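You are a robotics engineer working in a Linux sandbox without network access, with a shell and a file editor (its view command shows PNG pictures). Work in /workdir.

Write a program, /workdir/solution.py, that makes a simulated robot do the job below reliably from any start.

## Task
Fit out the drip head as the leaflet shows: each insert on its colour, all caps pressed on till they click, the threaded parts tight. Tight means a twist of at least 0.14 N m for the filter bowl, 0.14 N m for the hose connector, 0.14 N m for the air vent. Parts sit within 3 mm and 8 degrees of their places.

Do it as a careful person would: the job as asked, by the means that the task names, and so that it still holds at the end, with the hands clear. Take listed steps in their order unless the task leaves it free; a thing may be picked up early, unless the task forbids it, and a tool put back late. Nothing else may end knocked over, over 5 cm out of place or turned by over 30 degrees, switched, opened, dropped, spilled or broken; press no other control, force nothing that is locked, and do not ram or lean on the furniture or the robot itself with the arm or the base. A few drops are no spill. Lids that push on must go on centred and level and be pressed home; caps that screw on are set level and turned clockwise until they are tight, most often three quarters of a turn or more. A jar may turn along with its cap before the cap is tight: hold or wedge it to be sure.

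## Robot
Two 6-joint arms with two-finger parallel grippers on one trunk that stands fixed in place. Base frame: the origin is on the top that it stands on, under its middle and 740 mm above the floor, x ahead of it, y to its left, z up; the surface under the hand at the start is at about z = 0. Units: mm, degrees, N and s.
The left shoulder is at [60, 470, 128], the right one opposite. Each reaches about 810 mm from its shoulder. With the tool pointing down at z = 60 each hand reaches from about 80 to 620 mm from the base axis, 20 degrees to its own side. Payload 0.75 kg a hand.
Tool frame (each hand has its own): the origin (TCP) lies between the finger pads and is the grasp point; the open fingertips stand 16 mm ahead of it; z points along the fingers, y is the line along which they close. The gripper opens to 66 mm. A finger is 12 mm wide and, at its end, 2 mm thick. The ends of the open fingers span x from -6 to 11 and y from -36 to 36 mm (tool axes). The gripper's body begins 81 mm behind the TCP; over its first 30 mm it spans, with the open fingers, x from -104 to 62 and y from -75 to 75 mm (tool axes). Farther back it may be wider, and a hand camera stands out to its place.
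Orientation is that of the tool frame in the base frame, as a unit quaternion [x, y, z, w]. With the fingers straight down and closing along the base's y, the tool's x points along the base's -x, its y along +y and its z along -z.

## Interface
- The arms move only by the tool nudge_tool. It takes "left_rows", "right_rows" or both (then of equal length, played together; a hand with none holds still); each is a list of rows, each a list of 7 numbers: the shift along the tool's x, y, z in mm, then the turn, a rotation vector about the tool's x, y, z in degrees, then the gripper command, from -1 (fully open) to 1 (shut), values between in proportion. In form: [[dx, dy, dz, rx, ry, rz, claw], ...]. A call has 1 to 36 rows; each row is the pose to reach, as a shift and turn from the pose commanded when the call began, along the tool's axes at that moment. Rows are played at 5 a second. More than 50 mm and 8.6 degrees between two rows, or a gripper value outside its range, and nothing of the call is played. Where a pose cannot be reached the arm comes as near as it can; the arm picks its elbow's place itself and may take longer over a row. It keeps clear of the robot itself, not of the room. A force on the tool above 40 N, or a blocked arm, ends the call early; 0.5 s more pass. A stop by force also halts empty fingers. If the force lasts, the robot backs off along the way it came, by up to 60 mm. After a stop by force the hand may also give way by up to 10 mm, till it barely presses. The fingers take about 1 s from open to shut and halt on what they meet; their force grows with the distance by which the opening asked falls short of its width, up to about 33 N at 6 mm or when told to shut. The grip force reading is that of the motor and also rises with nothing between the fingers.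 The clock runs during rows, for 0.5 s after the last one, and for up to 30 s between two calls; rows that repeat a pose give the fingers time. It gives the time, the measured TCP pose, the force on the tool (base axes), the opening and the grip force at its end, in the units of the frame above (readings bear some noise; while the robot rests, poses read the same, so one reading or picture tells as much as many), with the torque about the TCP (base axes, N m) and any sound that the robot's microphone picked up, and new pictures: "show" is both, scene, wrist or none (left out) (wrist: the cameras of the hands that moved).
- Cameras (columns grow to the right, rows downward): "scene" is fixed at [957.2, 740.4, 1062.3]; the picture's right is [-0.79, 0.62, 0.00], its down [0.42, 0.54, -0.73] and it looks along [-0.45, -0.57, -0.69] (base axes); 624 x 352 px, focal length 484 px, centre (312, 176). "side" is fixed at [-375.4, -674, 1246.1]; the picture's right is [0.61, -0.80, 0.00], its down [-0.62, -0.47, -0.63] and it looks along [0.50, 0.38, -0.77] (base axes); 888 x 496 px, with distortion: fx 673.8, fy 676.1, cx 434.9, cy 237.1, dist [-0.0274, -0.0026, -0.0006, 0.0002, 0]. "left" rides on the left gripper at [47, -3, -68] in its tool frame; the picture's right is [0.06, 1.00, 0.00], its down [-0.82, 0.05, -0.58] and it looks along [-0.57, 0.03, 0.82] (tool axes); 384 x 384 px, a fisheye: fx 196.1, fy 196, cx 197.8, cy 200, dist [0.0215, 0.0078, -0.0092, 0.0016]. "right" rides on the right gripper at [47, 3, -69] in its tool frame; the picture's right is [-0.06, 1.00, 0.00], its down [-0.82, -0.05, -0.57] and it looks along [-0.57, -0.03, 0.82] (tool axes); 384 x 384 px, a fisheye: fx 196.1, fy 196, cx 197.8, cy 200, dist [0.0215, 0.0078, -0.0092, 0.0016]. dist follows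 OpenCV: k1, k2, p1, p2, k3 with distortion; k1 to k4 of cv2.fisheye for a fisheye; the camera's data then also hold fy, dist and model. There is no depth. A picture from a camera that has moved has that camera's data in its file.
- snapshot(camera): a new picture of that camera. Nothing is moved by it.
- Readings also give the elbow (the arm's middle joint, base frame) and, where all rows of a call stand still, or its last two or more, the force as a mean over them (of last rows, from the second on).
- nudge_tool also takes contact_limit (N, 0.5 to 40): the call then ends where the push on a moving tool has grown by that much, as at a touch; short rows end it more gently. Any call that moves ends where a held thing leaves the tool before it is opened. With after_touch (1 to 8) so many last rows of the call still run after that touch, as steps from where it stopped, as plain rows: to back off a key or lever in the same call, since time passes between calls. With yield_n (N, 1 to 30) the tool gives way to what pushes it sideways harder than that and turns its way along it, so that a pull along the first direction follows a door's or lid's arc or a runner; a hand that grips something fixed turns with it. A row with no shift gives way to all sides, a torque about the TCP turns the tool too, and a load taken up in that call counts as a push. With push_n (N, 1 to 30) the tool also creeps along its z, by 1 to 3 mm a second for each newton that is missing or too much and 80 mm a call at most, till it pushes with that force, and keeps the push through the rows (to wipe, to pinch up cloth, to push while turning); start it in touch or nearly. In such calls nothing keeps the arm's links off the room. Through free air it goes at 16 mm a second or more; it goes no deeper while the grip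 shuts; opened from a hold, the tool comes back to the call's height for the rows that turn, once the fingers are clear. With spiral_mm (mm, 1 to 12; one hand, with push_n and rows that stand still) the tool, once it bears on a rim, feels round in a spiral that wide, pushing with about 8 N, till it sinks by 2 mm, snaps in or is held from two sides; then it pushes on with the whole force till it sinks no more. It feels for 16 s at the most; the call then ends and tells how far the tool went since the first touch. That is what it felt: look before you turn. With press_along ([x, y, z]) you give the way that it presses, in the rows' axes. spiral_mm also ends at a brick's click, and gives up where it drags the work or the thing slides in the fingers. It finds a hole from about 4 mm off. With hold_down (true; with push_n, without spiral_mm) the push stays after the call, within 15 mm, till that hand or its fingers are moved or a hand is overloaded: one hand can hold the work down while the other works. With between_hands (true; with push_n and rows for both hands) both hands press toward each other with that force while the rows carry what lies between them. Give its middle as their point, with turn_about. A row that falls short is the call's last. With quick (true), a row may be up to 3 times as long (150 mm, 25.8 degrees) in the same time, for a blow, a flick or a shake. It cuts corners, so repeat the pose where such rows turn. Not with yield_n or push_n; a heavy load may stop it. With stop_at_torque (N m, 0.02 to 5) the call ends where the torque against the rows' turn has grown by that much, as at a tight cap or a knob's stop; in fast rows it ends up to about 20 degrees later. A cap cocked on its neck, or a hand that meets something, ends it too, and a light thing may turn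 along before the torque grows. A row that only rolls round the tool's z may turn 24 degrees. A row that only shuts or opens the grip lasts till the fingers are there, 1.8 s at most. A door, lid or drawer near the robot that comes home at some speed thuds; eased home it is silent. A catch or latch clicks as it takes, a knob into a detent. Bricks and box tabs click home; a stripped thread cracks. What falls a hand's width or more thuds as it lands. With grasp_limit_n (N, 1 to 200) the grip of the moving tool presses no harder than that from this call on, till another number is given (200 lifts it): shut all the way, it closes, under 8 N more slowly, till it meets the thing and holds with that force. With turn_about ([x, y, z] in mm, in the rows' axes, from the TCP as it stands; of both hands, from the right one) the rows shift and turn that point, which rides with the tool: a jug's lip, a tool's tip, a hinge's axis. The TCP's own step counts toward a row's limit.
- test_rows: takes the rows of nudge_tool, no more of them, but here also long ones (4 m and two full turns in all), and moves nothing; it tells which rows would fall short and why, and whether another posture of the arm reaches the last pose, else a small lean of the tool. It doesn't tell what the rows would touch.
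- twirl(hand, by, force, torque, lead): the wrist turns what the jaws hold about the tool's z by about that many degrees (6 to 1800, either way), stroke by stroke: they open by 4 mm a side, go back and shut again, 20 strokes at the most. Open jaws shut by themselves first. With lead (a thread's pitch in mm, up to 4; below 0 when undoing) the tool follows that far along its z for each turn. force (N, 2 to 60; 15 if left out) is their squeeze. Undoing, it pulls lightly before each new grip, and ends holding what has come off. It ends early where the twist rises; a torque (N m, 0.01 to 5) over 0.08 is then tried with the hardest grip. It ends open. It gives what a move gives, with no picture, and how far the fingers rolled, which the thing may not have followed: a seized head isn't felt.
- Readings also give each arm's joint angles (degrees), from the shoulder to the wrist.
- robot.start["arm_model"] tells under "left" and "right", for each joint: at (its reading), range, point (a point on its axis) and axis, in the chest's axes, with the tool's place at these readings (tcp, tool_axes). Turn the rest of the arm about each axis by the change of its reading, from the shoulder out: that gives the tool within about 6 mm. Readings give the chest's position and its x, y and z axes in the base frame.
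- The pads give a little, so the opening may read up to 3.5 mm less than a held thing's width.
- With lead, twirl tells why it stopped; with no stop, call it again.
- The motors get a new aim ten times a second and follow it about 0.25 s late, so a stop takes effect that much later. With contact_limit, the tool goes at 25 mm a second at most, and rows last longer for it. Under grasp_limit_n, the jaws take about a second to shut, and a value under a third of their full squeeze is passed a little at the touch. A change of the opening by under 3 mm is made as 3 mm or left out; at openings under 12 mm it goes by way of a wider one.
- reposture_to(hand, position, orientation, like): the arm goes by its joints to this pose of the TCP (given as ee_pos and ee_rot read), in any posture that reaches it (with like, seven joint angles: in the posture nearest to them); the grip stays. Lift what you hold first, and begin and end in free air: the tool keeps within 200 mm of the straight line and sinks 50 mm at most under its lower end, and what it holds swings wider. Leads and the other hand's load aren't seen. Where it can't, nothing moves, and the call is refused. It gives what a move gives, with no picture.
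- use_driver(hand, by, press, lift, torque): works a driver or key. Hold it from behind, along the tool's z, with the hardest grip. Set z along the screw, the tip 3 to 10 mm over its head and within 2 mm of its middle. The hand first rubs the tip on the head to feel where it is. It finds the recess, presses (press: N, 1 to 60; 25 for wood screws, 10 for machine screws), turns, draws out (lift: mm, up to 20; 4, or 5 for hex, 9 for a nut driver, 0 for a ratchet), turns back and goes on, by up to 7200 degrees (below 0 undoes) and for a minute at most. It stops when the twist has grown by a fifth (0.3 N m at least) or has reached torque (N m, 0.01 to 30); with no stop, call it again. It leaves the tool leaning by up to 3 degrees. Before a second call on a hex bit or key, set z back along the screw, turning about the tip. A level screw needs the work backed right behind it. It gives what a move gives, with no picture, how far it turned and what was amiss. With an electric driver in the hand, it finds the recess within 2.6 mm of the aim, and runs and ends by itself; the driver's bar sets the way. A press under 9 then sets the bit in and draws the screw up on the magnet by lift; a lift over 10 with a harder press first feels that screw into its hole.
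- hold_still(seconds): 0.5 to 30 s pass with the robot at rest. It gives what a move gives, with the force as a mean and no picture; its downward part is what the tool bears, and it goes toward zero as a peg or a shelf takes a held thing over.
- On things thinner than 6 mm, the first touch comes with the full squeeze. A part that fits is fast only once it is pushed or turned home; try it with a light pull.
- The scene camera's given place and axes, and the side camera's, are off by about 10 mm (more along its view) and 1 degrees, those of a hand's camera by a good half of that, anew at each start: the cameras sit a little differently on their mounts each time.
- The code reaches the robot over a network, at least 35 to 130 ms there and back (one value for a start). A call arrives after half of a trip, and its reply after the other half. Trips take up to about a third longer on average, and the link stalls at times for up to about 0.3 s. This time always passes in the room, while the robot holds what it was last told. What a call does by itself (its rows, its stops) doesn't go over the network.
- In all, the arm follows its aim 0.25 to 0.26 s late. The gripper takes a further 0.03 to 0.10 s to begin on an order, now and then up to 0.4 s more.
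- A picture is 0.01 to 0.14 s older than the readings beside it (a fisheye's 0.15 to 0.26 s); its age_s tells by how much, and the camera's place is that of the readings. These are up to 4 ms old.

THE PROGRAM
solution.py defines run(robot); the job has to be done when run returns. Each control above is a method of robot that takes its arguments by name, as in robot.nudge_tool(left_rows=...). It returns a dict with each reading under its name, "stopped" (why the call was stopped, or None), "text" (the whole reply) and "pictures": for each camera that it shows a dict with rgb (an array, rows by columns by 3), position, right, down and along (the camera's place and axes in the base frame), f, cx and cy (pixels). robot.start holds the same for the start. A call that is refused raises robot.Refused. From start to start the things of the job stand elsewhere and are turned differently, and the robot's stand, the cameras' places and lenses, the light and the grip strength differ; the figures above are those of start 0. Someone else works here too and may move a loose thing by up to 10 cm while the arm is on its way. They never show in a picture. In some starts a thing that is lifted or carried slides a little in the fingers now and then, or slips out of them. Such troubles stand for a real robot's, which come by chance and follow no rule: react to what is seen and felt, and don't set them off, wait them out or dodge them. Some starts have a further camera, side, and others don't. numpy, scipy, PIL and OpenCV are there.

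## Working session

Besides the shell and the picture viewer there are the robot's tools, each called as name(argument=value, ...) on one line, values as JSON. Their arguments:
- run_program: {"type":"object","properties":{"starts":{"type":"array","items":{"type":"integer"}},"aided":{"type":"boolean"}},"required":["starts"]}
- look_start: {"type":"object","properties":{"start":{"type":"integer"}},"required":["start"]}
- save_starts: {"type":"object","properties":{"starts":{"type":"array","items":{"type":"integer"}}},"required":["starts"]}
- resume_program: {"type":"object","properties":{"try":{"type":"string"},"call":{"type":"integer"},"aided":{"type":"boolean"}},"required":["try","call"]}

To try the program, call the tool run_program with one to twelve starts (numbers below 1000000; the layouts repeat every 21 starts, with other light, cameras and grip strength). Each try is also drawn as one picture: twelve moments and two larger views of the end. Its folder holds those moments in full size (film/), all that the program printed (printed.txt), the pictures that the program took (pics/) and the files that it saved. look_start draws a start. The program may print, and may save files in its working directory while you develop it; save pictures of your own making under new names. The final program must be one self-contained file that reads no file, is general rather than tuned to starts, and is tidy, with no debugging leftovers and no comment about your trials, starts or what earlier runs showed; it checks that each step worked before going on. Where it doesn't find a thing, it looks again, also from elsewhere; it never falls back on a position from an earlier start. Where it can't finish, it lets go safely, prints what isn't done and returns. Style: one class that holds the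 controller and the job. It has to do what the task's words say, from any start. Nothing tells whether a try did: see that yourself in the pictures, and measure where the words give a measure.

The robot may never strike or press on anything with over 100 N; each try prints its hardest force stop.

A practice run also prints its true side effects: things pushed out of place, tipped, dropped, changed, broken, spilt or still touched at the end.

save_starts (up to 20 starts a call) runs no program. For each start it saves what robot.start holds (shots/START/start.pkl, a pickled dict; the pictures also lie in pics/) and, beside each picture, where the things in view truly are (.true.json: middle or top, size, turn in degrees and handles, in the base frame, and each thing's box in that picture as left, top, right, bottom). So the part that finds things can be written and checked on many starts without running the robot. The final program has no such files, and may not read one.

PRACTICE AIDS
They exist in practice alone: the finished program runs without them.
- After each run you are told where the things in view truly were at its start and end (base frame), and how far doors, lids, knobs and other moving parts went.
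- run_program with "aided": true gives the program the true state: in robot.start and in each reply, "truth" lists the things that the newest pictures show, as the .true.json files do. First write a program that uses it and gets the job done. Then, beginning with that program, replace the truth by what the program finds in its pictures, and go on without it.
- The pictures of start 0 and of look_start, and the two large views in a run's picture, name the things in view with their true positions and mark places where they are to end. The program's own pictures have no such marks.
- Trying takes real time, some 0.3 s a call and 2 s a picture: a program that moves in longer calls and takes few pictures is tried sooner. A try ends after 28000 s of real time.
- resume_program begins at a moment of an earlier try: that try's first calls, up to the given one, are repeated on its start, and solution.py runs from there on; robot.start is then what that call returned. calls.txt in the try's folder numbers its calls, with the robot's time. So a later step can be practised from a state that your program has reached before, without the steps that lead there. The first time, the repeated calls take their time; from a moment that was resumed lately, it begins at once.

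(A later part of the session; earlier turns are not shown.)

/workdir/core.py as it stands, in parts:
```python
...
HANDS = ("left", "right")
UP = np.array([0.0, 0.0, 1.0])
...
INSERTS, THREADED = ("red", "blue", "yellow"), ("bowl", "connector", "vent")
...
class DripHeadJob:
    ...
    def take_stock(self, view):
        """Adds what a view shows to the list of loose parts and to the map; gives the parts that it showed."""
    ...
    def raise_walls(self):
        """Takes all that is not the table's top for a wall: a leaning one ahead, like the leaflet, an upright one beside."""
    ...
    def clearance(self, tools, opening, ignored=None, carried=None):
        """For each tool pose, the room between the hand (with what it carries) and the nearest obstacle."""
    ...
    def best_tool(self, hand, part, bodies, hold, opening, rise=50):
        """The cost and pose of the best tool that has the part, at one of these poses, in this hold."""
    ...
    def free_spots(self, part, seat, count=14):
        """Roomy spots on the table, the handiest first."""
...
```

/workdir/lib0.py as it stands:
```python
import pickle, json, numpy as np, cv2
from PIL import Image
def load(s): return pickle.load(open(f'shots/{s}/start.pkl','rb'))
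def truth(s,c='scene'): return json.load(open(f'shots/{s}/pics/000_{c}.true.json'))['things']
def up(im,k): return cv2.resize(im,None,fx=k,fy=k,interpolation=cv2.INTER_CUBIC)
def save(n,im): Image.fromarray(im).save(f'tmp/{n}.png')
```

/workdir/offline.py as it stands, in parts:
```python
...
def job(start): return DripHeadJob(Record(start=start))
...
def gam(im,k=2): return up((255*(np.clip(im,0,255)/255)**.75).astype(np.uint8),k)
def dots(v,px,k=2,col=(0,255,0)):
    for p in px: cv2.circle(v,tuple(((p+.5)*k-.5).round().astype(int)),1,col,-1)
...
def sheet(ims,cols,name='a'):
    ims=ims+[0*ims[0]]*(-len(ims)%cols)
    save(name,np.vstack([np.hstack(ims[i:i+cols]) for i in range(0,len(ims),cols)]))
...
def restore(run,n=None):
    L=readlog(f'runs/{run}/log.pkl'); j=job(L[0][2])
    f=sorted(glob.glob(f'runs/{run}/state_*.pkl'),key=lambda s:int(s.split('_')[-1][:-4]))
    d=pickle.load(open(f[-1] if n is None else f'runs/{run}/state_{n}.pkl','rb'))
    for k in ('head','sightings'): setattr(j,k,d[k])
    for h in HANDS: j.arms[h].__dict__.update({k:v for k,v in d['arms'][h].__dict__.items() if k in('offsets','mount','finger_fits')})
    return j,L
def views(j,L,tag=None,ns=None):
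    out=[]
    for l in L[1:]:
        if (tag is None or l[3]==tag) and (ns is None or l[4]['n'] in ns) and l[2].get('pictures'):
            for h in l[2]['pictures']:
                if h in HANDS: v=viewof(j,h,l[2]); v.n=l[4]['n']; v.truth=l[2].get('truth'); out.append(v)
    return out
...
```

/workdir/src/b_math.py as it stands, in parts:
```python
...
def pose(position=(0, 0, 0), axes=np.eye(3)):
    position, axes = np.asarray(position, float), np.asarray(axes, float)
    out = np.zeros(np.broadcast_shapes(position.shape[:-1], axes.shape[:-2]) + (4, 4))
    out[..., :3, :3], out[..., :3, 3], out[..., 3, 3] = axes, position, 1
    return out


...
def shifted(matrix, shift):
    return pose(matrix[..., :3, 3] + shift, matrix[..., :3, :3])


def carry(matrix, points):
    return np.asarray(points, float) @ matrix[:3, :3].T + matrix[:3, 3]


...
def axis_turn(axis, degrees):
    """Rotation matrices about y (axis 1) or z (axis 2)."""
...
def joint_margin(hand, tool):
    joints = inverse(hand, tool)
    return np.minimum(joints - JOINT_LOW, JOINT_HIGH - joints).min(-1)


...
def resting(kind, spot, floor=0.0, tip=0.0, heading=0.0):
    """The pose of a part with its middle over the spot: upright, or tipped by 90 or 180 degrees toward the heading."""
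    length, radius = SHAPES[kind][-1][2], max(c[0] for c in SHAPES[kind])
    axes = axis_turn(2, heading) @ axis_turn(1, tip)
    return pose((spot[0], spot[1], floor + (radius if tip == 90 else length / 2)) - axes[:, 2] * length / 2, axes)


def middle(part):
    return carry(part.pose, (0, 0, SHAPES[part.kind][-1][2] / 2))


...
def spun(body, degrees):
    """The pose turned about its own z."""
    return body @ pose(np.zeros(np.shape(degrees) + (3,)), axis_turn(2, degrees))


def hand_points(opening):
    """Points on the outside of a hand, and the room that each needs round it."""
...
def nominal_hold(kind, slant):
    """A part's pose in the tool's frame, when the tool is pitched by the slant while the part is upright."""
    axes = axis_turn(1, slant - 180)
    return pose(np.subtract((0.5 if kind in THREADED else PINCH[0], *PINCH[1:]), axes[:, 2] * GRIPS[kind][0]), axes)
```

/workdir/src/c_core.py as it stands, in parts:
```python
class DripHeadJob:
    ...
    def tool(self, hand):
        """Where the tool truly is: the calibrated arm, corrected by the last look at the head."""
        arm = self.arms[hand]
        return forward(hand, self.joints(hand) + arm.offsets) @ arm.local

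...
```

```bash
cd /workdir; sed -e 's/ tilt [0-9.]*//' -e "s/('filter sc[^)]*), //" runs/014_start9/dev.txt | cut -c1-200
```

```text
[59 t130] ===== bowl (0, 143.2)
[59 t130] plan bowl [468.6   97.93  33.  ] up left slant 0 cost 0.9 direct
[60 t132]   locate True [462.73  96.08  -1.28] moved [-1.53  3.18 -1.28]
[61 t134]   locate True [462.87  96.71  -0.31] moved [0.14 0.63 0.97]
[62 t136]   desc z 52.6 err [ 1.68 -0.87  0.96] F [2.9, -2.7, 6.3] M [0.27, 0.19, 0.01]
[64 t139]   hold [ 2.44  0.   63.79] [-0.01 -0.  ] d [ 0.04  0.   -0.78] (142, 0.79) w 45.8
[64 t139] room [-9, -9, -9, 14, 14, 14, 14, 14, 14, 14, 14, 14, 14, 14, 14, 14, 14, 14, 14, 14, 14, 14, 14, 14, 14, 14, 14, 14, 14, 14, 14, 14, 14, 14, 14, 14, 14, 14, 14, 14, 14, 14, 14, 14, 14, 14, 
[64 t139] span 325
[65 t146]   head (257, 0.85) [-0.81  0.07  0.8   0.11 -0.21  0.03]
[65 t146]   hold [ 2.42  0.08 63.8 ] [-0.01 -0.  ] d [-0.02  0.08  0.01] (124, 0.7) w 45.8
[66 t149]   desc z 56.1 err [ 0.33 -0.2   2.1 ] F [1.5, -1.8, 5.2] M [0.24, 0.19, -0.03]
[67 t151]   desc z 47.9 err [ 0.82 -0.13  0.89] F [-0.8, 0.9, 3.5] M [-0.07, 0.08, 0.01]
[68 t151]   desc z 46.4 err [-0.38  0.66  3.37] F [1.2, -0.3, 11.2] M [0.26, 0.53, 0.1]
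[69 t151]     [('filter bo', [330.0, 73.0, 80.0], 0, [47.0, 113.0])]
[70 t159]    stroke 0 turned 325 [('filter bo', [330.0, 73.0, 77.0], 0, [44.0, 110.0])] q6 161.9 lag6 0.31 z 43.5 F [-4.4, 7.4, 4.0] M [-0.09, -0.26, 0.05] xy [328.59  72.03] w 45.8 31.5
[72 t160]    open q6 162.3 lag6 -0.09 z 42.3 F [-4.0, 7.3, 1.2] M [0.06, 0.02, 0.04] xy [328.7   71.94] w 54.7 0.2
[73 t163]    back q6 -162.6 lag6 -0.39 z 40.7 F [-2.5, 5.3, 0.9] M [-0.02, -0.03, 0.0] xy [329.51  71.96] w 54.7 0.1
[75 t165]   desc z 46.5 err [1.26 0.23 2.81] F [1.8, -5.0, 6.3] M [0.2, 0.22, 0.08]
[76 t166]    shut q6 -162.7 lag6 0.06 z 46.3 F [-5.5, 5.6, 0.3] M [-0.25, -0.3, 0.02] xy [330.77  70.63] w 46.2 31.7
[77 t174]    stroke 1 turned 650 [('filter bo', [330.0, 73.0, 75.0], 0, [42.0, 108.0])] q6 162.0 lag6 0.36 z 43.5 F [-9.3, 13.5, -0.3] M [-0.31, -0.24, 0.06] xy [330.7   70.44] w 46.2 31.6
[79 t175]    open q6 162.3 lag6 0.06 z 43.5 F [-2.0, 1.2, 2.9] M [0.35, 0.11, 0.04] xy [332.29  71.64] w 55.3 0.1
[80 t178]    back q6 -161.9 lag6 -0.74 z 43.8 F [-0.6, 0.7, 1.7] M [-0.09, 0.0, 0.0] xy [332.98  71.75] w 55.3 0.2
[82 t180]   desc z 41.6 err [ 0.84 -0.97  0.61] F [1.4, -1.7, 5.1] M [0.3, 0.07, -0.02]
[83 t181]    shut q6 -162.6 lag6 -0.26 z 40.8 F [2.4, -2.0, 8.9] M [0.28, 0.34, 0.02] xy [331.12  69.93] w 45.8 31.8
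[84 t190]    stroke 2 turned 974 [('filter bo', [330.0, 73.0, 72.0], 0, [39.0, 105.0])] q6 161.4 lag6 0.74 z 38.1 F [1.4, -1.1, 4.7] M [0.48, 0.02, 0.1] xy [331.25  70.05] w 45.8 31.5
[86 t192]    open q6 162.0 lag6 0.14 z 37.8 F [-1.5, 3.7, 1.3] M [-0.23, -0.06, 0.07] xy [329.86  69.3 ] w 54.7 0.1
[87 t195]    back q6 -161.9 lag6 -0.56 z 36.4 F [-4.0, 6.7, 0.8] M [-0.16, 0.02, 0.01] xy [328.72  70.11] w 54.7 0.0
[89 t197]   desc z 38.1 err [ 0.72  1.37 -0.18] F [4.3, -7.5, 3.0] M [0.3, 0.13, 0.04]
[90 t198]    shut q6 -162.4 lag6 -0.15 z 37.9 F [2.8, -6.4, 5.5] M [0.33, 0.05, 0.02] xy [330.34  71.99] w 46.0 32.0
[91 t202]    ! {'stopped': 'stopped in row 12 (left hand): the torque grew by the amount asked; the commanded pose is now the measured one'}
[91 t202]    stroke 3 turned 1083 [('filter bo', [330.0, 73.0, 71.0], 0, [38.0, 104.0])] q6 -53.1 lag6 0.00 z 37.2 F [2.1, -1.9, 0.6] M [0.27, 0.18, -0.27] xy [332.24  70.29] w 45.6 30.7
[92 t202] checkpoint 92 at tight
[93 t203]    still q6 -53.1 lag6 0.00 z 37.2 F [1.7, -2.5, 0.6] M [0.23, 0.1, -0.29] xy [332.24  70.29] w 45.6 30.4
[94 t204]    more 0 q6 -53.1 lag6 2.00 z 37.2 F [-0.4, -1.1, 1.0] M [0.37, 0.01, 0.13] xy [332.24  70.29] w 45.6 30.7
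[95 t206]    more 1 q6 -52.3 lag6 3.20 z 37.2 F [-3.3, 3.5, -2.7] M [-0.03, -0.34, 0.43] xy [332.24  70.28] w 45.6 30.4
[96 t207]    more 2 q6 -50.6 lag6 3.50 z 37.3 F [-2.5, 0.8, -1.0] M [-0.08, -0.22, 0.63] xy [332.13  70.26] w 45.6 30.6
[97 t208]    more 3 q6 -49.2 lag6 4.10 z 37.3 F [-0.6, -1.0, 0.4] M [-0.13, -0.04, 0.78] xy [331.94  70.23] w 45.8 30.7
[98 t210]    more 4 q6 -47.4 lag6 4.30 z 37.0 F [0.7, -1.4, 2.3] M [0.03, -0.05, 0.82] xy [331.31  70.47] w 45.8 31.6
[99 t211]    more 5 q6 -45.1 lag6 4.00 z 37.1 F [-5.1, 4.4, -2.5] M [-0.15, -0.21, 0.71] xy [330.42  70.59] w 46.0 31.3
[100 t213]    more 6 q6 -43.3 lag6 4.20 z 37.0 F [2.0, -6.9, 6.9] M [0.31, -0.07, 0.8] xy [330.11  70.73] w 46.2 31.6
[101 t214]    more 7 q6 -40.9 lag6 3.80 z 37.3 F [-1.2, -3.8, 3.8] M [0.21, -0.09, 0.74] xy [329.28  71.  ] w 46.2 32.0
[102 t216]    more 8 q6 -36.5 lag6 3.40 z 37.1 F [-3.1, -1.6, 7.3] M [0.26, -0.15, 0.61] xy [327.72  71.9 ] w 45.4 30.6
[103 t217]    more 9 q6 -33.3 lag6 4.20 z 37.0 F [-3.0, 1.2, 4.6] M [0.03, 0.1, 0.79] xy [326.83  72.47] w 45.4 29.9
[104 t219]    more 10 q6 -29.5 lag6 4.40 z 36.9 F [-5.5, 5.6, 5.3] M [0.23, 0.26, 0.84] xy [325.89  73.16] w 45.4 30.0
[105 t220]    more 11 q6 -23.8 lag6 2.70 z 36.8 F [-3.7, 0.4, 8.4] M [0.55, 0.4, 0.32] xy [326.22  73.54] w 44.8 28.9
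[106 t222]    more 12 q6 -20.6 lag6 3.50 z 36.8 F [-2.6, -2.3, 8.4] M [0.52, 0.19, 0.62] xy [326.84  73.39] w 44.8 28.6
[107 t223]    more 13 q6 -17.0 lag6 3.90 z 37.1 F [-11.0, 13.6, 2.9] M [-0.06, -0.26, 0.61] xy [326.66  74.06] w 44.6 27.9
[108 t225]    more 14 q6 -13.9 lag6 4.80 z 36.5 F [-7.1, 3.5, 10.3] M [0.39, -0.11, 0.96] xy [326.11  75.11] w 44.5 26.3
[109 t226]    more 15 q6 -10.0 lag6 4.90 z 36.6 F [-4.4, 0.7, 11.3] M [0.65, 0.11, 1.01] xy [326.18  75.45] w 44.8 28.1
[113 t230]   released [('filter bo', [330.0, 73.0, 71.0], 0, [38.0, 104.0])]
[113 t230] checkpoint 113 
[113 t230] ===== connector (-34, 208.7)
[113 t230] plan connector [459.02 220.77  22.  ] up left slant 0 cost 0.1 direct
[114 t233]   locate True [465.35 224.57   0.14] moved [ 2.63 -0.73  0.14]
[115 t234]   locate True [464.4  225.2    1.23] moved [-0.95  0.64  1.09]
[116 t236]   desc z 32.7 err [-0.33  0.69  1.49] F [1.1, -1.2, 4.7] M [0.2, 0.2, 0.01]
[118 t239]   hold [-1.29  0.29 42.64] [ 0.01 -0.01] d [-0.56  0.29  0.08] (43, 0.56) w 14.4
[118 t239] room [-9, -9, -9, 15, 15, 15, 15, 15, 15, 15, 15, 15, 14, 14, 15, 15, 15, 15, 15, 15, 15, 15, 15, 15, 14, 15, 15, 15, 15, 15, 15, 15, 15, 15, 15, 15, 15, 15, 15, 15, 15, 15, 15, 15, 15, 15,
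[118 t239] span 325
[119 t244]   head None [0. 0. 0. 0. 0. 0.]
[119 t244]   hold [-1.07  0.3  42.68] [ 0.01 -0.01] d [0.22 0.02 0.04] (56, 0.73) w 14.4
[120 t246]   desc z 52.9 err [ 0.44 -1.71 -1.07] F [1.8, -0.8, 6.5] M [0.19, 0.25, 0.0]
[121 t247]   desc z 46.2 err [-0.23 -0.76 -0.8 ] F [-0.3, -1.7, 5.6] M [0.26, 0.17, 0.04]
[122 t247]   desc z 43.9 err [-0.05 -0.48  0.9 ] F [1.7, -4.8, 13.6] M [0.42, 0.3, 0.03]
[123 t248]   desc z 43.9 err [ 0.01 -0.55  3.88] F [2.5, -6.6, 17.7] M [0.42, 0.35, 0.06]
[124 t248]     []
[125 t260]    stroke 0 turned 324 [] q6 162.0 lag6 0.81 z 41.9 F [1.6, -1.7, 9.4] M [0.07, 0.28, 0.12] xy [296.38 135.13] w 14.6 31.5
[127 t261]    open q6 162.5 lag6 0.31 z 39.3 F [-1.1, 1.0, 4.8] M [0.21, 0.11, 0.02] xy [295.65 136.4 ] w 23.6 0.0
[128 t265]    back q6 -162.0 lag6 -0.19 z 36.8 F [-2.6, 5.5, 1.6] M [-0.16, -0.01, 0.06] xy [295.52 137.06] w 23.6 0.0
[130 t266]   desc z 41.3 err [-0.38 -0.59  0.17] F [-8.6, 10.9, 0.3] M [0.27, 0.16, 0.06]
[131 t267]    shut q6 -162.0 lag6 0.33 z 40.9 F [-6.4, 8.6, 0.7] M [-0.16, -0.31, -0.05] xy [296.11 135.61] w 14.6 32.3
[132 t275]    stroke 1 turned 650 [] q6 163.2 lag6 0.13 z 39.1 F [-8.9, 8.9, -0.6] M [0.17, -0.29, 0.0] xy [296.26 135.25] w 14.6 32.4
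[134 t276]    open q6 163.6 lag6 -0.27 z 39.5 F [-7.5, 10.0, -0.8] M [0.27, 0.12, 0.03] xy [297.19 134.85] w 23.6 0.1
[135 t280]    back q6 -161.4 lag6 -0.87 z 39.9 F [1.0, -2.7, 2.3] M [0.06, 0.0, -0.04] xy [298.57 133.2 ] w 23.6 0.0
[137 t281]   desc z 39.4 err [-0.21  0.93  0.94] F [1.4, -1.5, 5.6] M [0.27, 0.2, 0.01]
[138 t282]    shut q6 -161.6 lag6 0.08 z 37.6 F [-2.5, 4.6, 3.5] M [-0.25, -0.03, -0.04] xy [295.89 136.99] w 14.6 32.6
[139 t294]    stroke 2 turned 974 [] q6 163.0 lag6 0.48 z 35.8 F [2.4, -6.2, 9.0] M [0.32, 0.12, 0.13] xy [294.89 136.55] w 14.6 32.4
[141 t294]    open q6 163.4 lag6 0.08 z 35.7 F [-1.4, -1.1, 3.5] M [0.13, 0.09, 0.02] xy [294.89 136.64] w 23.6 0.0
[142 t298]    back q6 -160.6 lag6 -0.92 z 34.8 F [-0.7, 0.7, 2.8] M [0.27, 0.09, -0.02] xy [295.03 136.91] w 23.6 0.1
[144 t300]   desc z 37.0 err [ 0.58 -1.03 -0.01] F [1.7, -1.9, 5.5] M [0.23, 0.24, 0.02]
[145 t301]    shut q6 -161.5 lag6 -0.27 z 36.3 F [3.1, -5.2, 9.9] M [0.32, 0.23, 0.05] xy [296.66 135.18] w 14.6 32.1
[146 t305]    ! {'stopped': 'stopped in row 13 (left hand): the torque grew by the amount asked; the commanded pose is now the measured one'}
[146 t305]    stroke 3 turned 1089 [] q6 -47.2 lag6 0.00 z 35.8 F [-5.2, 7.3, -5.3] M [-0.33, -0.22, -0.28] xy [296.23 135.38] w 14.4 31.9
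[147 t305] checkpoint 147 at tight
[148 t306]    still q6 -47.5 lag6 0.30 z 35.8 F [-4.3, 7.9, -5.3] M [-0.4, -0.19, -0.24] xy [296.12 135.37] w 14.4 32.2
[149 t308]    more 0 q6 -47.2 lag6 2.00 z 35.8 F [-3.6, 4.3, -3.2] M [-0.29, -0.28, 0.11] xy [296.23 135.36] w 14.4 32.0
[150 t309]    more 1 q6 -44.9 lag6 1.70 z 35.8 F [-1.7, 1.8, -1.0] M [-0.2, -0.3, 0.16] xy [296.23 135.36] w 14.4 31.8
[151 t310]    more 2 q6 -43.0 lag6 1.80 z 35.8 F [1.5, -2.4, -0.1] M [0.04, -0.12, 0.15] xy [296.26 135.37] w 14.2 32.2
[152 t312]    more 3 q6 -41.1 lag6 1.90 z 35.8 F [1.0, -2.4, -1.4] M [0.07, -0.03, 0.15] xy [296.25 135.35] w 14.6 32.3
[153 t313]    more 4 q6 -39.2 lag6 2.00 z 35.9 F [2.2, -2.8, 0.3] M [0.07, -0.05, 0.18] xy [296.15 135.36] w 14.6 31.9
[154 t314]    more 5 q6 -37.3 lag6 2.10 z 35.8 F [3.4, -4.8, 1.9] M [0.15, 0.28, 0.3] xy [296.12 135.37] w 14.6 32.7
[155 t316]    more 6 q6 -35.0 lag6 1.80 z 35.9 F [1.1, -3.2, 0.0] M [0.15, -0.01, 0.25] xy [296.13 135.48] w 14.6 31.7
[156 t317]    more 7 q6 -33.6 lag6 2.40 z 35.9 F [-1.6, 1.3, -1.3] M [-0.18, 0.06, 0.31] xy [296.15 135.45] w 14.6 32.3
[157 t319]    more 8 q6 -29.6 lag6 2.40 z 35.8 F [1.3, -0.9, 2.8] M [0.16, 0.25, 0.33] xy [296.22 135.38] w 14.4 32.4
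[158 t320]    more 9 q6 -25.1 lag6 1.90 z 35.9 F [-3.5, 3.2, -0.2] M [-0.12, -0.25, 0.13] xy [296.22 135.46] w 14.4 32.1
[159 t322]    more 10 q6 -21.2 lag6 2.00 z 35.9 F [-1.7, 1.2, 0.0] M [0.09, -0.1, 0.16] xy [296.34 135.48] w 14.6 31.8
[160 t323]    more 11 q6 -17.2 lag6 2.00 z 35.8 F [2.0, -4.3, 2.2] M [0.34, 0.07, 0.27] xy [296.44 135.56] w 14.6 32.2
[161 t325]    more 12 q6 -13.6 lag6 2.40 z 35.8 F [3.6, -5.9, 3.5] M [0.24, 0.35, 0.37] xy [296.65 135.18] w 14.4 31.7
[162 t326]    more 13 q6 -9.2 lag6 2.00 z 35.8 F [0.0, -0.7, 0.4] M [-0.04, 0.07, 0.26] xy [296.75 135.19] w 14.4 31.9
[163 t328]    more 14 q6 -5.0 lag6 1.80 z 35.8 F [2.5, -3.9, 2.4] M [0.2, 0.33, 0.28] xy [296.77 135.16] w 14.6 31.5
[164 t330]    more 15 q6 -1.5 lag6 2.30 z 35.8 F [4.5, -5.9, 4.0] M [0.16, 0.31, 0.32] xy [296.78 135.09] w 14.6 32.0
[168 t333]   released []
[168 t333] checkpoint 168 
[168 t333] ===== vent (34, 208.7)
[168 t333] plan vent [156.   142.42  20.5 ] up left slant 0 cost 0.1 direct
[169 t336]   locate True [154.7  141.59  -0.72] moved [ 0.03 -0.73 -0.72]
[170 t338]   locate True [154.99 141.7   -0.97] moved [ 0.29  0.11 -0.25]
[171 t339]   desc z 22.8 err [-0.35 -0.08  0.81] F [0.0, -2.7, 5.4] M [0.31, 0.12, 0.09]
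[173 t342]   hold [ 0.01 -0.06 35.02] [-0.01  0.  ] d [-0.54 -0.06 -0.3 ] (35, 0.49) w 25.5
[173 t342] room [-9, -9, -9, 8, 10, 11, 11, 11, 11, 11, 11, 11, 11, 11, 11, 11, 11, 11, 11, 11, 11, 11, 11, 10, 8, 6, 5, 5, 6, 8, 9, 9, 9, 9, 8, 6, 6, 6, 7, 8, 11, 11, 11, 11, 11, 11, 11, 11, 11, 11, 
[173 t342] span 325
[174 t349]   head None [0. 0. 0. 0. 0. 0.]
[174 t349]   hold [ 0.14 -0.13 34.98] [-0.01  0.  ] d [ 0.14 -0.07 -0.04] (49, 0.69) w 25.5
[175 t351]   desc z 53.9 err [-0.42  0.26 -0.09] F [1.3, -1.6, 5.5] M [0.2, 0.31, 0.06]
[176 t352]   desc z 45.4 err [ 0.15 -0.23 -1.65] F [0.8, -3.0, 5.2] M [0.31, 0.12, 0.01]
[177 t352]   desc z 44.3 err [0.05 0.09 1.28] F [4.3, -4.4, 15.3] M [0.44, 0.34, 0.06]
[178 t353]   desc z 44.2 err [ 0.16 -0.01  4.23] F [4.3, -5.2, 17.7] M [0.26, 0.55, 0.1]
[179 t353]     []
[180 t360]    stroke 0 turned 325 [] q6 159.7 lag6 0.52 z 42.2 F [-4.9, 4.8, 6.5] M [-0.11, -0.16, 0.09] xy [364.36 136.02] w 25.5 31.7
[182 t362]    open q6 159.9 lag6 0.32 z 38.5 F [-4.6, 5.4, 1.7] M [-0.15, -0.11, 0.02] xy [363.98 136.56] w 34.6 0.0
[183 t365]    back q6 -163.9 lag6 -0.78 z 36.2 F [-2.5, 2.9, 2.2] M [0.09, 0.13, 0.03] xy [363.61 137.31] w 34.6 0.1
[185 t367]   desc z 42.1 err [-0.11  0.63  0.57] F [0.9, -2.5, 6.3] M [0.18, 0.25, 0.02]
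[186 t368]    shut q6 -164.8 lag6 0.00 z 41.0 F [3.3, -5.0, 7.8] M [0.17, -0.05, 0.01] xy [363.94 137.64] w 25.6 32.1
[187 t377]    stroke 1 turned 649 [] q6 159.8 lag6 0.40 z 39.4 F [1.3, -3.6, 9.1] M [0.24, -0.07, 0.11] xy [363.16 136.99] w 25.5 32.1
[189 t378]    open q6 160.0 lag6 0.20 z 39.5 F [-1.4, 1.6, 3.7] M [0.19, 0.05, 0.05] xy [364.02 137.26] w 34.6 0.0
[190 t381]    back q6 -164.1 lag6 -0.50 z 37.6 F [3.1, -4.2, 2.7] M [0.17, 0.28, 0.02] xy [362.85 137.62] w 34.6 0.0
[192 t383]   desc z 38.1 err [ 1.15  1.52 -0.68] F [1.1, -0.1, 4.8] M [0.13, 0.28, 0.01]
[193 t384]    shut q6 -164.8 lag6 0.01 z 37.6 F [0.5, -2.0, 7.8] M [0.17, 0.21, 0.04] xy [364.38 136.78] w 28.1 32.0
[194 t394]    stroke 2 turned 974 [] q6 159.8 lag6 0.41 z 37.9 F [-6.6, 4.5, 4.3] M [-0.23, -0.27, 0.03] xy [364.   136.31] w 25.5 32.4
[196 t395]    open q6 160.4 lag6 -0.19 z 35.1 F [-6.1, 5.8, 1.1] M [-0.29, -0.17, 0.02] xy [363.7  136.58] w 34.4 0.0
[197 t398]    back q6 -164.1 lag6 -0.89 z 34.3 F [2.2, -3.1, 2.7] M [0.07, -0.12, -0.06] xy [364.2  137.09] w 34.4 0.1
[199 t400]   desc z 36.4 err [-0.61 -0.05 -0.57] F [1.5, -2.4, 5.3] M [0.21, 0.23, 0.03]
[200 t401]    shut q6 -164.7 lag6 0.15 z 36.4 F [0.3, -2.7, 9.1] M [0.31, 0.19, 0.0] xy [364.35 136.66] w 27.4 31.6
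[201 t408]    ! {'stopped': 'stopped in row 20 (left hand): the torque grew by the amount asked; the commanded pose is now the measured one'}
[201 t408]    stroke 3 turned 1159 [] q6 20.2 lag6 -0.00 z 36.8 F [3.2, -2.4, 3.8] M [0.09, 0.16, -0.24] xy [364.66 135.31] w 25.5 32.4
[202 t408] checkpoint 202 at tight
[203 t409]    still q6 20.2 lag6 -0.00 z 36.8 F [0.0, 0.8, 1.6] M [0.12, -0.19, -0.33] xy [364.66 135.31] w 25.5 31.8
[204 t411]    more 0 q6 20.4 lag6 1.80 z 36.9 F [-3.4, 2.4, -3.5] M [-0.16, -0.58, 0.05] xy [364.69 135.42] w 25.5 31.8
[205 t412]    more 1 q6 21.6 lag6 2.60 z 36.9 F [2.9, -3.0, -1.0] M [0.1, 0.03, 0.34] xy [364.64 135.35] w 25.5 31.9
[206 t414]    more 2 q6 23.3 lag6 2.90 z 36.9 F [2.0, -1.7, -1.7] M [0.09, -0.41, 0.46] xy [364.56 135.41] w 25.5 32.0
[207 t415]    more 3 q6 25.5 lag6 2.70 z 37.0 F [-3.0, 2.9, -2.0] M [-0.28, -0.16, 0.41] xy [364.49 135.47] w 25.5 32.2
[208 t416]    more 4 q6 27.5 lag6 2.70 z 37.0 F [-1.0, 0.1, -0.5] M [-0.04, -0.1, 0.43] xy [364.46 135.61] w 25.5 31.9
[209 t418]    more 5 q6 29.6 lag6 2.60 z 37.0 F [0.4, -0.5, 1.3] M [-0.04, -0.02, 0.34] xy [364.44 135.5 ] w 25.6 32.0
[210 t419]    more 6 q6 32.0 lag6 2.20 z 37.1 F [-2.8, 2.7, -1.2] M [-0.03, -0.35, 0.24] xy [364.46 135.77] w 25.5 32.5
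[211 t420]    more 7 q6 33.3 lag6 2.90 z 37.1 F [5.3, -5.5, 2.6] M [0.15, 0.2, 0.39] xy [364.37 135.78] w 25.5 31.9
[212 t422]    more 8 q6 37.0 lag6 3.20 z 37.1 F [0.0, -1.4, 1.0] M [0.04, 0.04, 0.49] xy [364.33 135.7 ] w 25.5 32.0
[213 t424]    more 9 q6 41.2 lag6 3.00 z 37.1 F [1.6, -2.6, 1.8] M [0.11, 0.03, 0.5] xy [364.45 135.81] w 25.5 32.5
[214 t425]    more 10 q6 45.4 lag6 2.80 z 37.1 F [5.3, -6.2, 3.2] M [0.23, 0.28, 0.38] xy [364.26 135.49] w 25.5 32.2
[215 t427]    more 11 q6 49.6 lag6 2.60 z 37.1 F [-0.6, 0.0, 0.7] M [0.05, 0.06, 0.35] xy [364.26 135.49] w 25.5 31.8
[216 t428]    more 12 q6 53.4 lag6 2.80 z 37.1 F [-5.7, 6.8, -1.9] M [-0.22, -0.17, 0.38] xy [364.26 135.49] w 25.5 32.2
[217 t430]    more 13 q6 56.8 lag6 3.40 z 37.1 F [-0.4, -0.7, 0.6] M [0.06, 0.04, 0.49] xy [364.16 135.4 ] w 25.5 31.7
[218 t431]    more 14 q6 61.3 lag6 2.90 z 37.4 F [-1.0, -0.4, 1.6] M [0.02, 0.01, 0.41] xy [364.26 135.3 ] w 25.5 32.0
[219 t433]    more 15 q6 65.1 lag6 3.10 z 37.4 F [-0.4, -0.6, 0.7] M [-0.02, -0.15, 0.43] xy [364.14 135.19] w 25.3 31.5
[223 t436]   released []
[223 t436] checkpoint 223 
```

```bash
cd /workdir
cat > t40.py <<'E'
from offline import *
import sys
for run in sys.argv[1:]:
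    j,L=restore(run)
    for v in views(j,L,'survey'): j.take_stock(v)
    j.raise_walls()
    T=L[0][2].get('truth') or []
    for p in j.parts:
        if p.kind in INSERTS and (abs(p.pose[2,2])<.7 or p.pose[2,3]>3):
            print(run,p.kind,middle(p),p.pose[:3,2],round(p.votes,2),'head',carry(np.linalg.inv(j.head),middle(p)),'rack',j.rack is not None and carry(np.linalg.inv(j.rack),middle(p)))
            bodies=[p.pose]+[p.pose@pose(33.4*UP,axis_turn(1,180))]*int(abs(p.pose[2,2])<.7)
            for h in HANDS:
                out=[]
                for sl in ((60,52,45,38,-38,-45,-52,-60) if len(bodies)>1 else (0,12,24,-12,-24)):
                    hold=nominal_hold(p.kind,sl)
                    tools=np.concatenate([spun(b,np.arange(0,360,10.)) for b in bodies])@np.linalg.inv(hold)
                    tools=tools[(np.abs(tools[:,2,1])<.2)&(tools[:,2,2]<-.45)]
                    m=np.minimum(joint_margin(h,tools),joint_margin(h,shifted(tools,50*UP))); c=j.clearance(tools,21,p)
                    ok=m>5
                    rest=[j.best_tool(h,p,[resting(p.kind,s)],hold,19,55)[0] for s in j.free_spots(p,j.head)[:6]]
                    out.append(f'{sl}: m{m.max():.0f} c{c[ok].max() if ok.any() else -99:.1f} r{min(rest):.1f}')
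                print('   ',h,' | '.join(out))
E
python3 t40.py 008_start9 008_start13 007_start6 007_start10 007_start20 007_start11 007_start15
```

```text
008_start9 red [ 266.63 -381.43    5.8 ] [0.97 0.26 0.  ] 0.74 head [ -66.86 -308.61    5.8 ] rack [-46.1   62.53   5.8 ]
    left 60: m-15 c-99.0 rinf | 52: m-15 c-99.0 r2.7 | 45: m-15 c-99.0 r2.1 | 38: m-15 c-99.0 r0.3 | -38: m-15 c-99.0 r2.7 | -45: m-15 c-99.0 r2.6 | -52: m-15 c-99.0 rinf | -60: m-15 c-99.0 rinf
    right 60: m38 c-3.3 rinf | 52: m31 c-3.8 r2.2 | 45: m26 c-16.8 r2.0 | 38: m20 c-22.4 r1.9 | -38: m-2 c-99.0 r0.0 | -45: m-2 c-99.0 r0.7 | -52: m1 c-99.0 rinf | -60: m6 c2.4 rinf
008_start13 blue [ 198.29 -342.2     5.8 ] [-0.26  0.97  0.  ] 0.94 head [ -83.19 -168.71    5.8 ] rack [90.22 21.49  5.8 ]
    left 60: m-15 c-99.0 rinf | 52: m-15 c-99.0 r3.1 | 45: m-15 c-99.0 r1.5 | 38: m-15 c-99.0 r0.7 | -38: m-15 c-99.0 r4.0 | -45: m-15 c-99.0 r12.4 | -52: m-15 c-99.0 rinf | -60: m-15 c-99.0 rinf
    right 60: m36 c1.9 rinf | 52: m38 c-8.9 r2.4 | 45: m37 c-15.1 r2.1 | 38: m34 c-25.2 r1.9 | -38: m17 c-16.0 r0.0 | -45: m19 c-8.6 r0.0 | -52: m19 c-1.9 rinf | -60: m23 c-0.4 rinf
008_start13 yellow [ 103.08 -342.75    5.8 ] [0.71 0.71 0.  ] 0.59 head [-178.38 -170.26    5.8 ] rack [109.49 114.73   5.8 ]
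    left 60: m-15 c-99.0 rinf | 52: m-15 c-99.0 r3.1 | 45: m-15 c-99.0 r1.5 | 38: m-15 c-99.0 r0.7 | -38: m-15 c-99.0 r4.0 | -45: m-15 c-99.0 r5.3 | -52: m-15 c-99.0 rinf | -60: m-15 c-99.0 rinf
    right 60: m30 c-7.3 rinf | 52: m34 c-16.6 r2.6 | 45: m34 c-21.0 r2.2 | 38: m30 c-32.1 r2.0 | -38: m2 c-99.0 r0.0 | -45: m3 c-99.0 r0.0 | -52: m5 c-99.0 rinf | -60: m8 c1.5 rinf
007_start6 yellow [ 164.19 -383.89    5.8 ] [0.71 0.71 0.  ] 0.53 head [-164.57 -313.93    5.8 ] rack [-61.3   88.93   5.8 ]
    left 60: m-15 c-99.0 rinf | 52: m-15 c-99.0 r2.5 | 45: m-15 c-99.0 r2.0 | 38: m-15 c-99.0 r1.2 | -38: m-15 c-99.0 r1.9 | -45: m-15 c-99.0 r2.9 | -52: m-15 c-99.0 rinf | -60: m-15 c-99.0 rinf
    right 60: m30 c4.0 rinf | 52: m34 c-10.3 r2.3 | 45: m33 c-15.1 r2.0 | 38: m28 c-32.4 r1.9 | -38: m-3 c-99.0 r0.0 | -45: m-2 c-99.0 r0.0 | -52: m-2 c-99.0 rinf | -60: m-0 c-99.0 rinf
007_start6 yellow [-77.27 -77.58   5.8 ] [0. 1. 0.] 0.11 head [-405.02   -6.83    5.8 ] rack [253.25 319.56   5.8 ]
    left 60: m22 c-39.7 rinf | 52: m15 c-42.2 r2.2 | 45: m11 c-41.4 r2.0 | 38: m12 c-38.5 r1.7 | -38: m12 c-40.7 r1.2 | -45: m12 c-38.7 r1.5 | -52: m16 c-41.2 rinf | -60: m25 c-38.2 rinf
    right 60: m20 c1.9 rinf | 52: m16 c-15.3 r2.3 | 45: m19 c-17.4 r2.1 | 38: m6 c-33.8 r1.7 | -38: m7 c-3.0 r1.2 | -45: m18 c1.6 r1.3 | -52: m16 c4.0 rinf | -60: m18 c3.3 rinf
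007_start10 blue [419.57 -46.42   5.8 ] [0.97 0.26 0.  ] 0.18 head [90.46 25.07  5.8 ] rack [ 268.21 -181.68    5.8 ]
    left 60: m10 c-17.6 rinf | 52: m9 c-22.3 r2.2 | 45: m7 c-31.5 r2.0 | 38: m5 c-99.0 r1.9 | -38: m6 c-36.6 r1.1 | -45: m8 c-25.2 r1.3 | -52: m9 c-17.4 rinf | -60: m10 c-12.8 rinf
    right 60: m28 c-16.7 rinf | 52: m29 c-22.3 r2.4 | 45: m29 c-31.5 r2.2 | 38: m29 c-36.2 r1.9 | -38: m29 c-36.3 r0.9 | -45: m29 c-24.7 r1.4 | -52: m29 c-14.1 rinf | -60: m28 c-7.1 rinf
007_start20 red [ 396.33 -214.51    5.8 ] [0.26 0.97 0.  ] 1.04 head [  52.25 -143.31    5.8 ] rack [  97.76 -135.63    5.8 ]
    left 60: m-15 c-99.0 rinf | 52: m-15 c-99.0 r9.5 | 45: m-15 c-99.0 r2.4 | 38: m-15 c-99.0 r1.9 | -38: m-15 c-99.0 r4.3 | -45: m-15 c-99.0 rinf | -52: m-15 c-99.0 rinf | -60: m-15 c-99.0 rinf
    right 60: m31 c-0.7 rinf | 52: m31 c-5.7 r2.4 | 45: m32 c-15.1 r2.1 | 38: m36 c-31.0 r1.7 | -38: m36 c-6.7 r1.5 | -45: m32 c-2.1 r1.7 | -52: m31 c-0.5 rinf | -60: m32 c-0.4 rinf
007_start20 red [ 231.06 -222.3     5.8 ] [-0.26  0.97  0.  ] 0.05 head [-113.04 -150.77    5.8 ] rack [95.74 29.81  5.8 ]
    left 60: m-15 c-99.0 rinf | 52: m-7 c-99.0 r2.5 | 45: m-2 c-99.0 r2.1 | 38: m2 c-99.0 r1.0 | -38: m3 c-99.0 r1.9 | -45: m11 c-7.8 r2.3 | -52: m7 c0.4 rinf | -60: m-15 c-99.0 rinf
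    right 60: m43 c4.0 rinf | 52: m36 c3.4 r2.2 | 45: m30 c-5.1 r2.0 | 38: m28 c-22.4 r1.9 | -38: m28 c-8.4 r0.6 | -45: m30 c-5.5 r0.7 | -52: m31 c1.0 rinf | -60: m34 c4.5 rinf
007_start11 red [ 268.06 -130.58   28.7 ] [0. 0. 1.] 0.84 head [-66.99 -61.54  28.7 ] rack [194.42  16.39  28.7 ]
    left 0: m-15 c-99.0 r2.3 | 12: m-15 c-99.0 r0.5 | 24: m18 c-10.2 r0.4 | -12: m-15 c-99.0 r1.4 | -24: m16 c-11.0 r1.5
    right 0: m48 c-1.1 r0.0 | 12: m48 c0.0 r0.0 | 24: m48 c-0.9 r0.1 | -12: m47 c-0.7 r0.0 | -24: m47 c-1.7 r0.0
007_start11 yellow [ 287.86 -279.91   26.7 ] [0. 0. 1.] 1.15 head [ -47.75 -210.94   26.7 ] rack [ 50.79 -29.04  26.7 ]
    left 0: m-15 c-99.0 rinf | 12: m-15 c-99.0 rinf | 24: m-15 c-99.0 r0.5 | -12: m-15 c-99.0 rinf | -24: m-15 c-99.0 r2.1
    right 0: m41 c8.5 r0.0 | 12: m44 c7.9 r0.0 | 24: m43 c6.7 r1.2 | -12: m49 c8.1 r0.0 | -24: m47 c6.5 r0.0
007_start15 blue [ 214.   -158.66   28.7 ] [0. 0. 1.] 0.33 head [-64.83 -37.98  28.7 ] rack [209.43 -24.37  28.7 ]
    left 0: m-15 c-99.0 r0.0 | 12: m-15 c-99.0 r0.0 | 24: m14 c-4.7 r0.3 | -12: m-15 c-99.0 r0.0 | -24: m13 c-4.1 r0.7
    right 0: m44 c-1.9 r0.0 | 12: m48 c-1.5 r0.0 | 24: m48 c-0.9 r1.3 | -12: m49 c-2.0 r0.0 | -24: m49 c-1.6 r0.1
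```

```bash
cd /workdir && cat > t41.py <<'E'
from offline import *
ims=[]
for s in (0,1,2,3,4,5):
    st=pickle.load(open(f'shots/{s}/start.pkl','rb')); j=job(st)
    for cam in ('side','scene'):
        if cam not in st['pictures']: continue
        c=st['pictures'][cam]; R=np.array([c['right'],c['down'],c['along']])
        for h in HANDS:
            T=j.tool(h)
            pr=lambda P:(lambda q:q[:,:2]/q[:,2:]*(c['f'],c.get('fy',c['f']))+(c['cx'],c['cy']))((carry(T,P)-c['position'])@R.T)
            m=pr(np.array([[0,0,-70.]]))[0].astype(int); r=int(c['f']*0.13)
            if m.min()<r or len(ims)>=6 or cam!='side': continue
            k=480/(2*r); im=gam(c['rgb'][m[1]-r:m[1]+r,m[0]-r:m[0]+r],1); im=cv2.resize(im,(480,480),interpolation=cv2.INTER_CUBIC)
            dots(im,pr(np.array([(x,y,z) for x,z in((-104,-96),(-66,-113),(-114,-117),(-76,-134)) for y in(-21,21)],float))-(m-r),k,(255,0,0))
            dots(im,pr(np.array([(x,y,z) for x in(-33,33) for y in(-75,75) for z in(-81,-111)],float))-(m-r),k,(0,255,255))
            dots(im,pr(hand_points(66)[0][:192])-(m-r),k)
            dots(im,pr(np.array([(47,0,-69.),(62,0,-81)]))-(m-r),k,(255,0,255))
            ims.append(im)
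sheet(ims,3)
E
python3 t41.py
```

```text
(no output)
```

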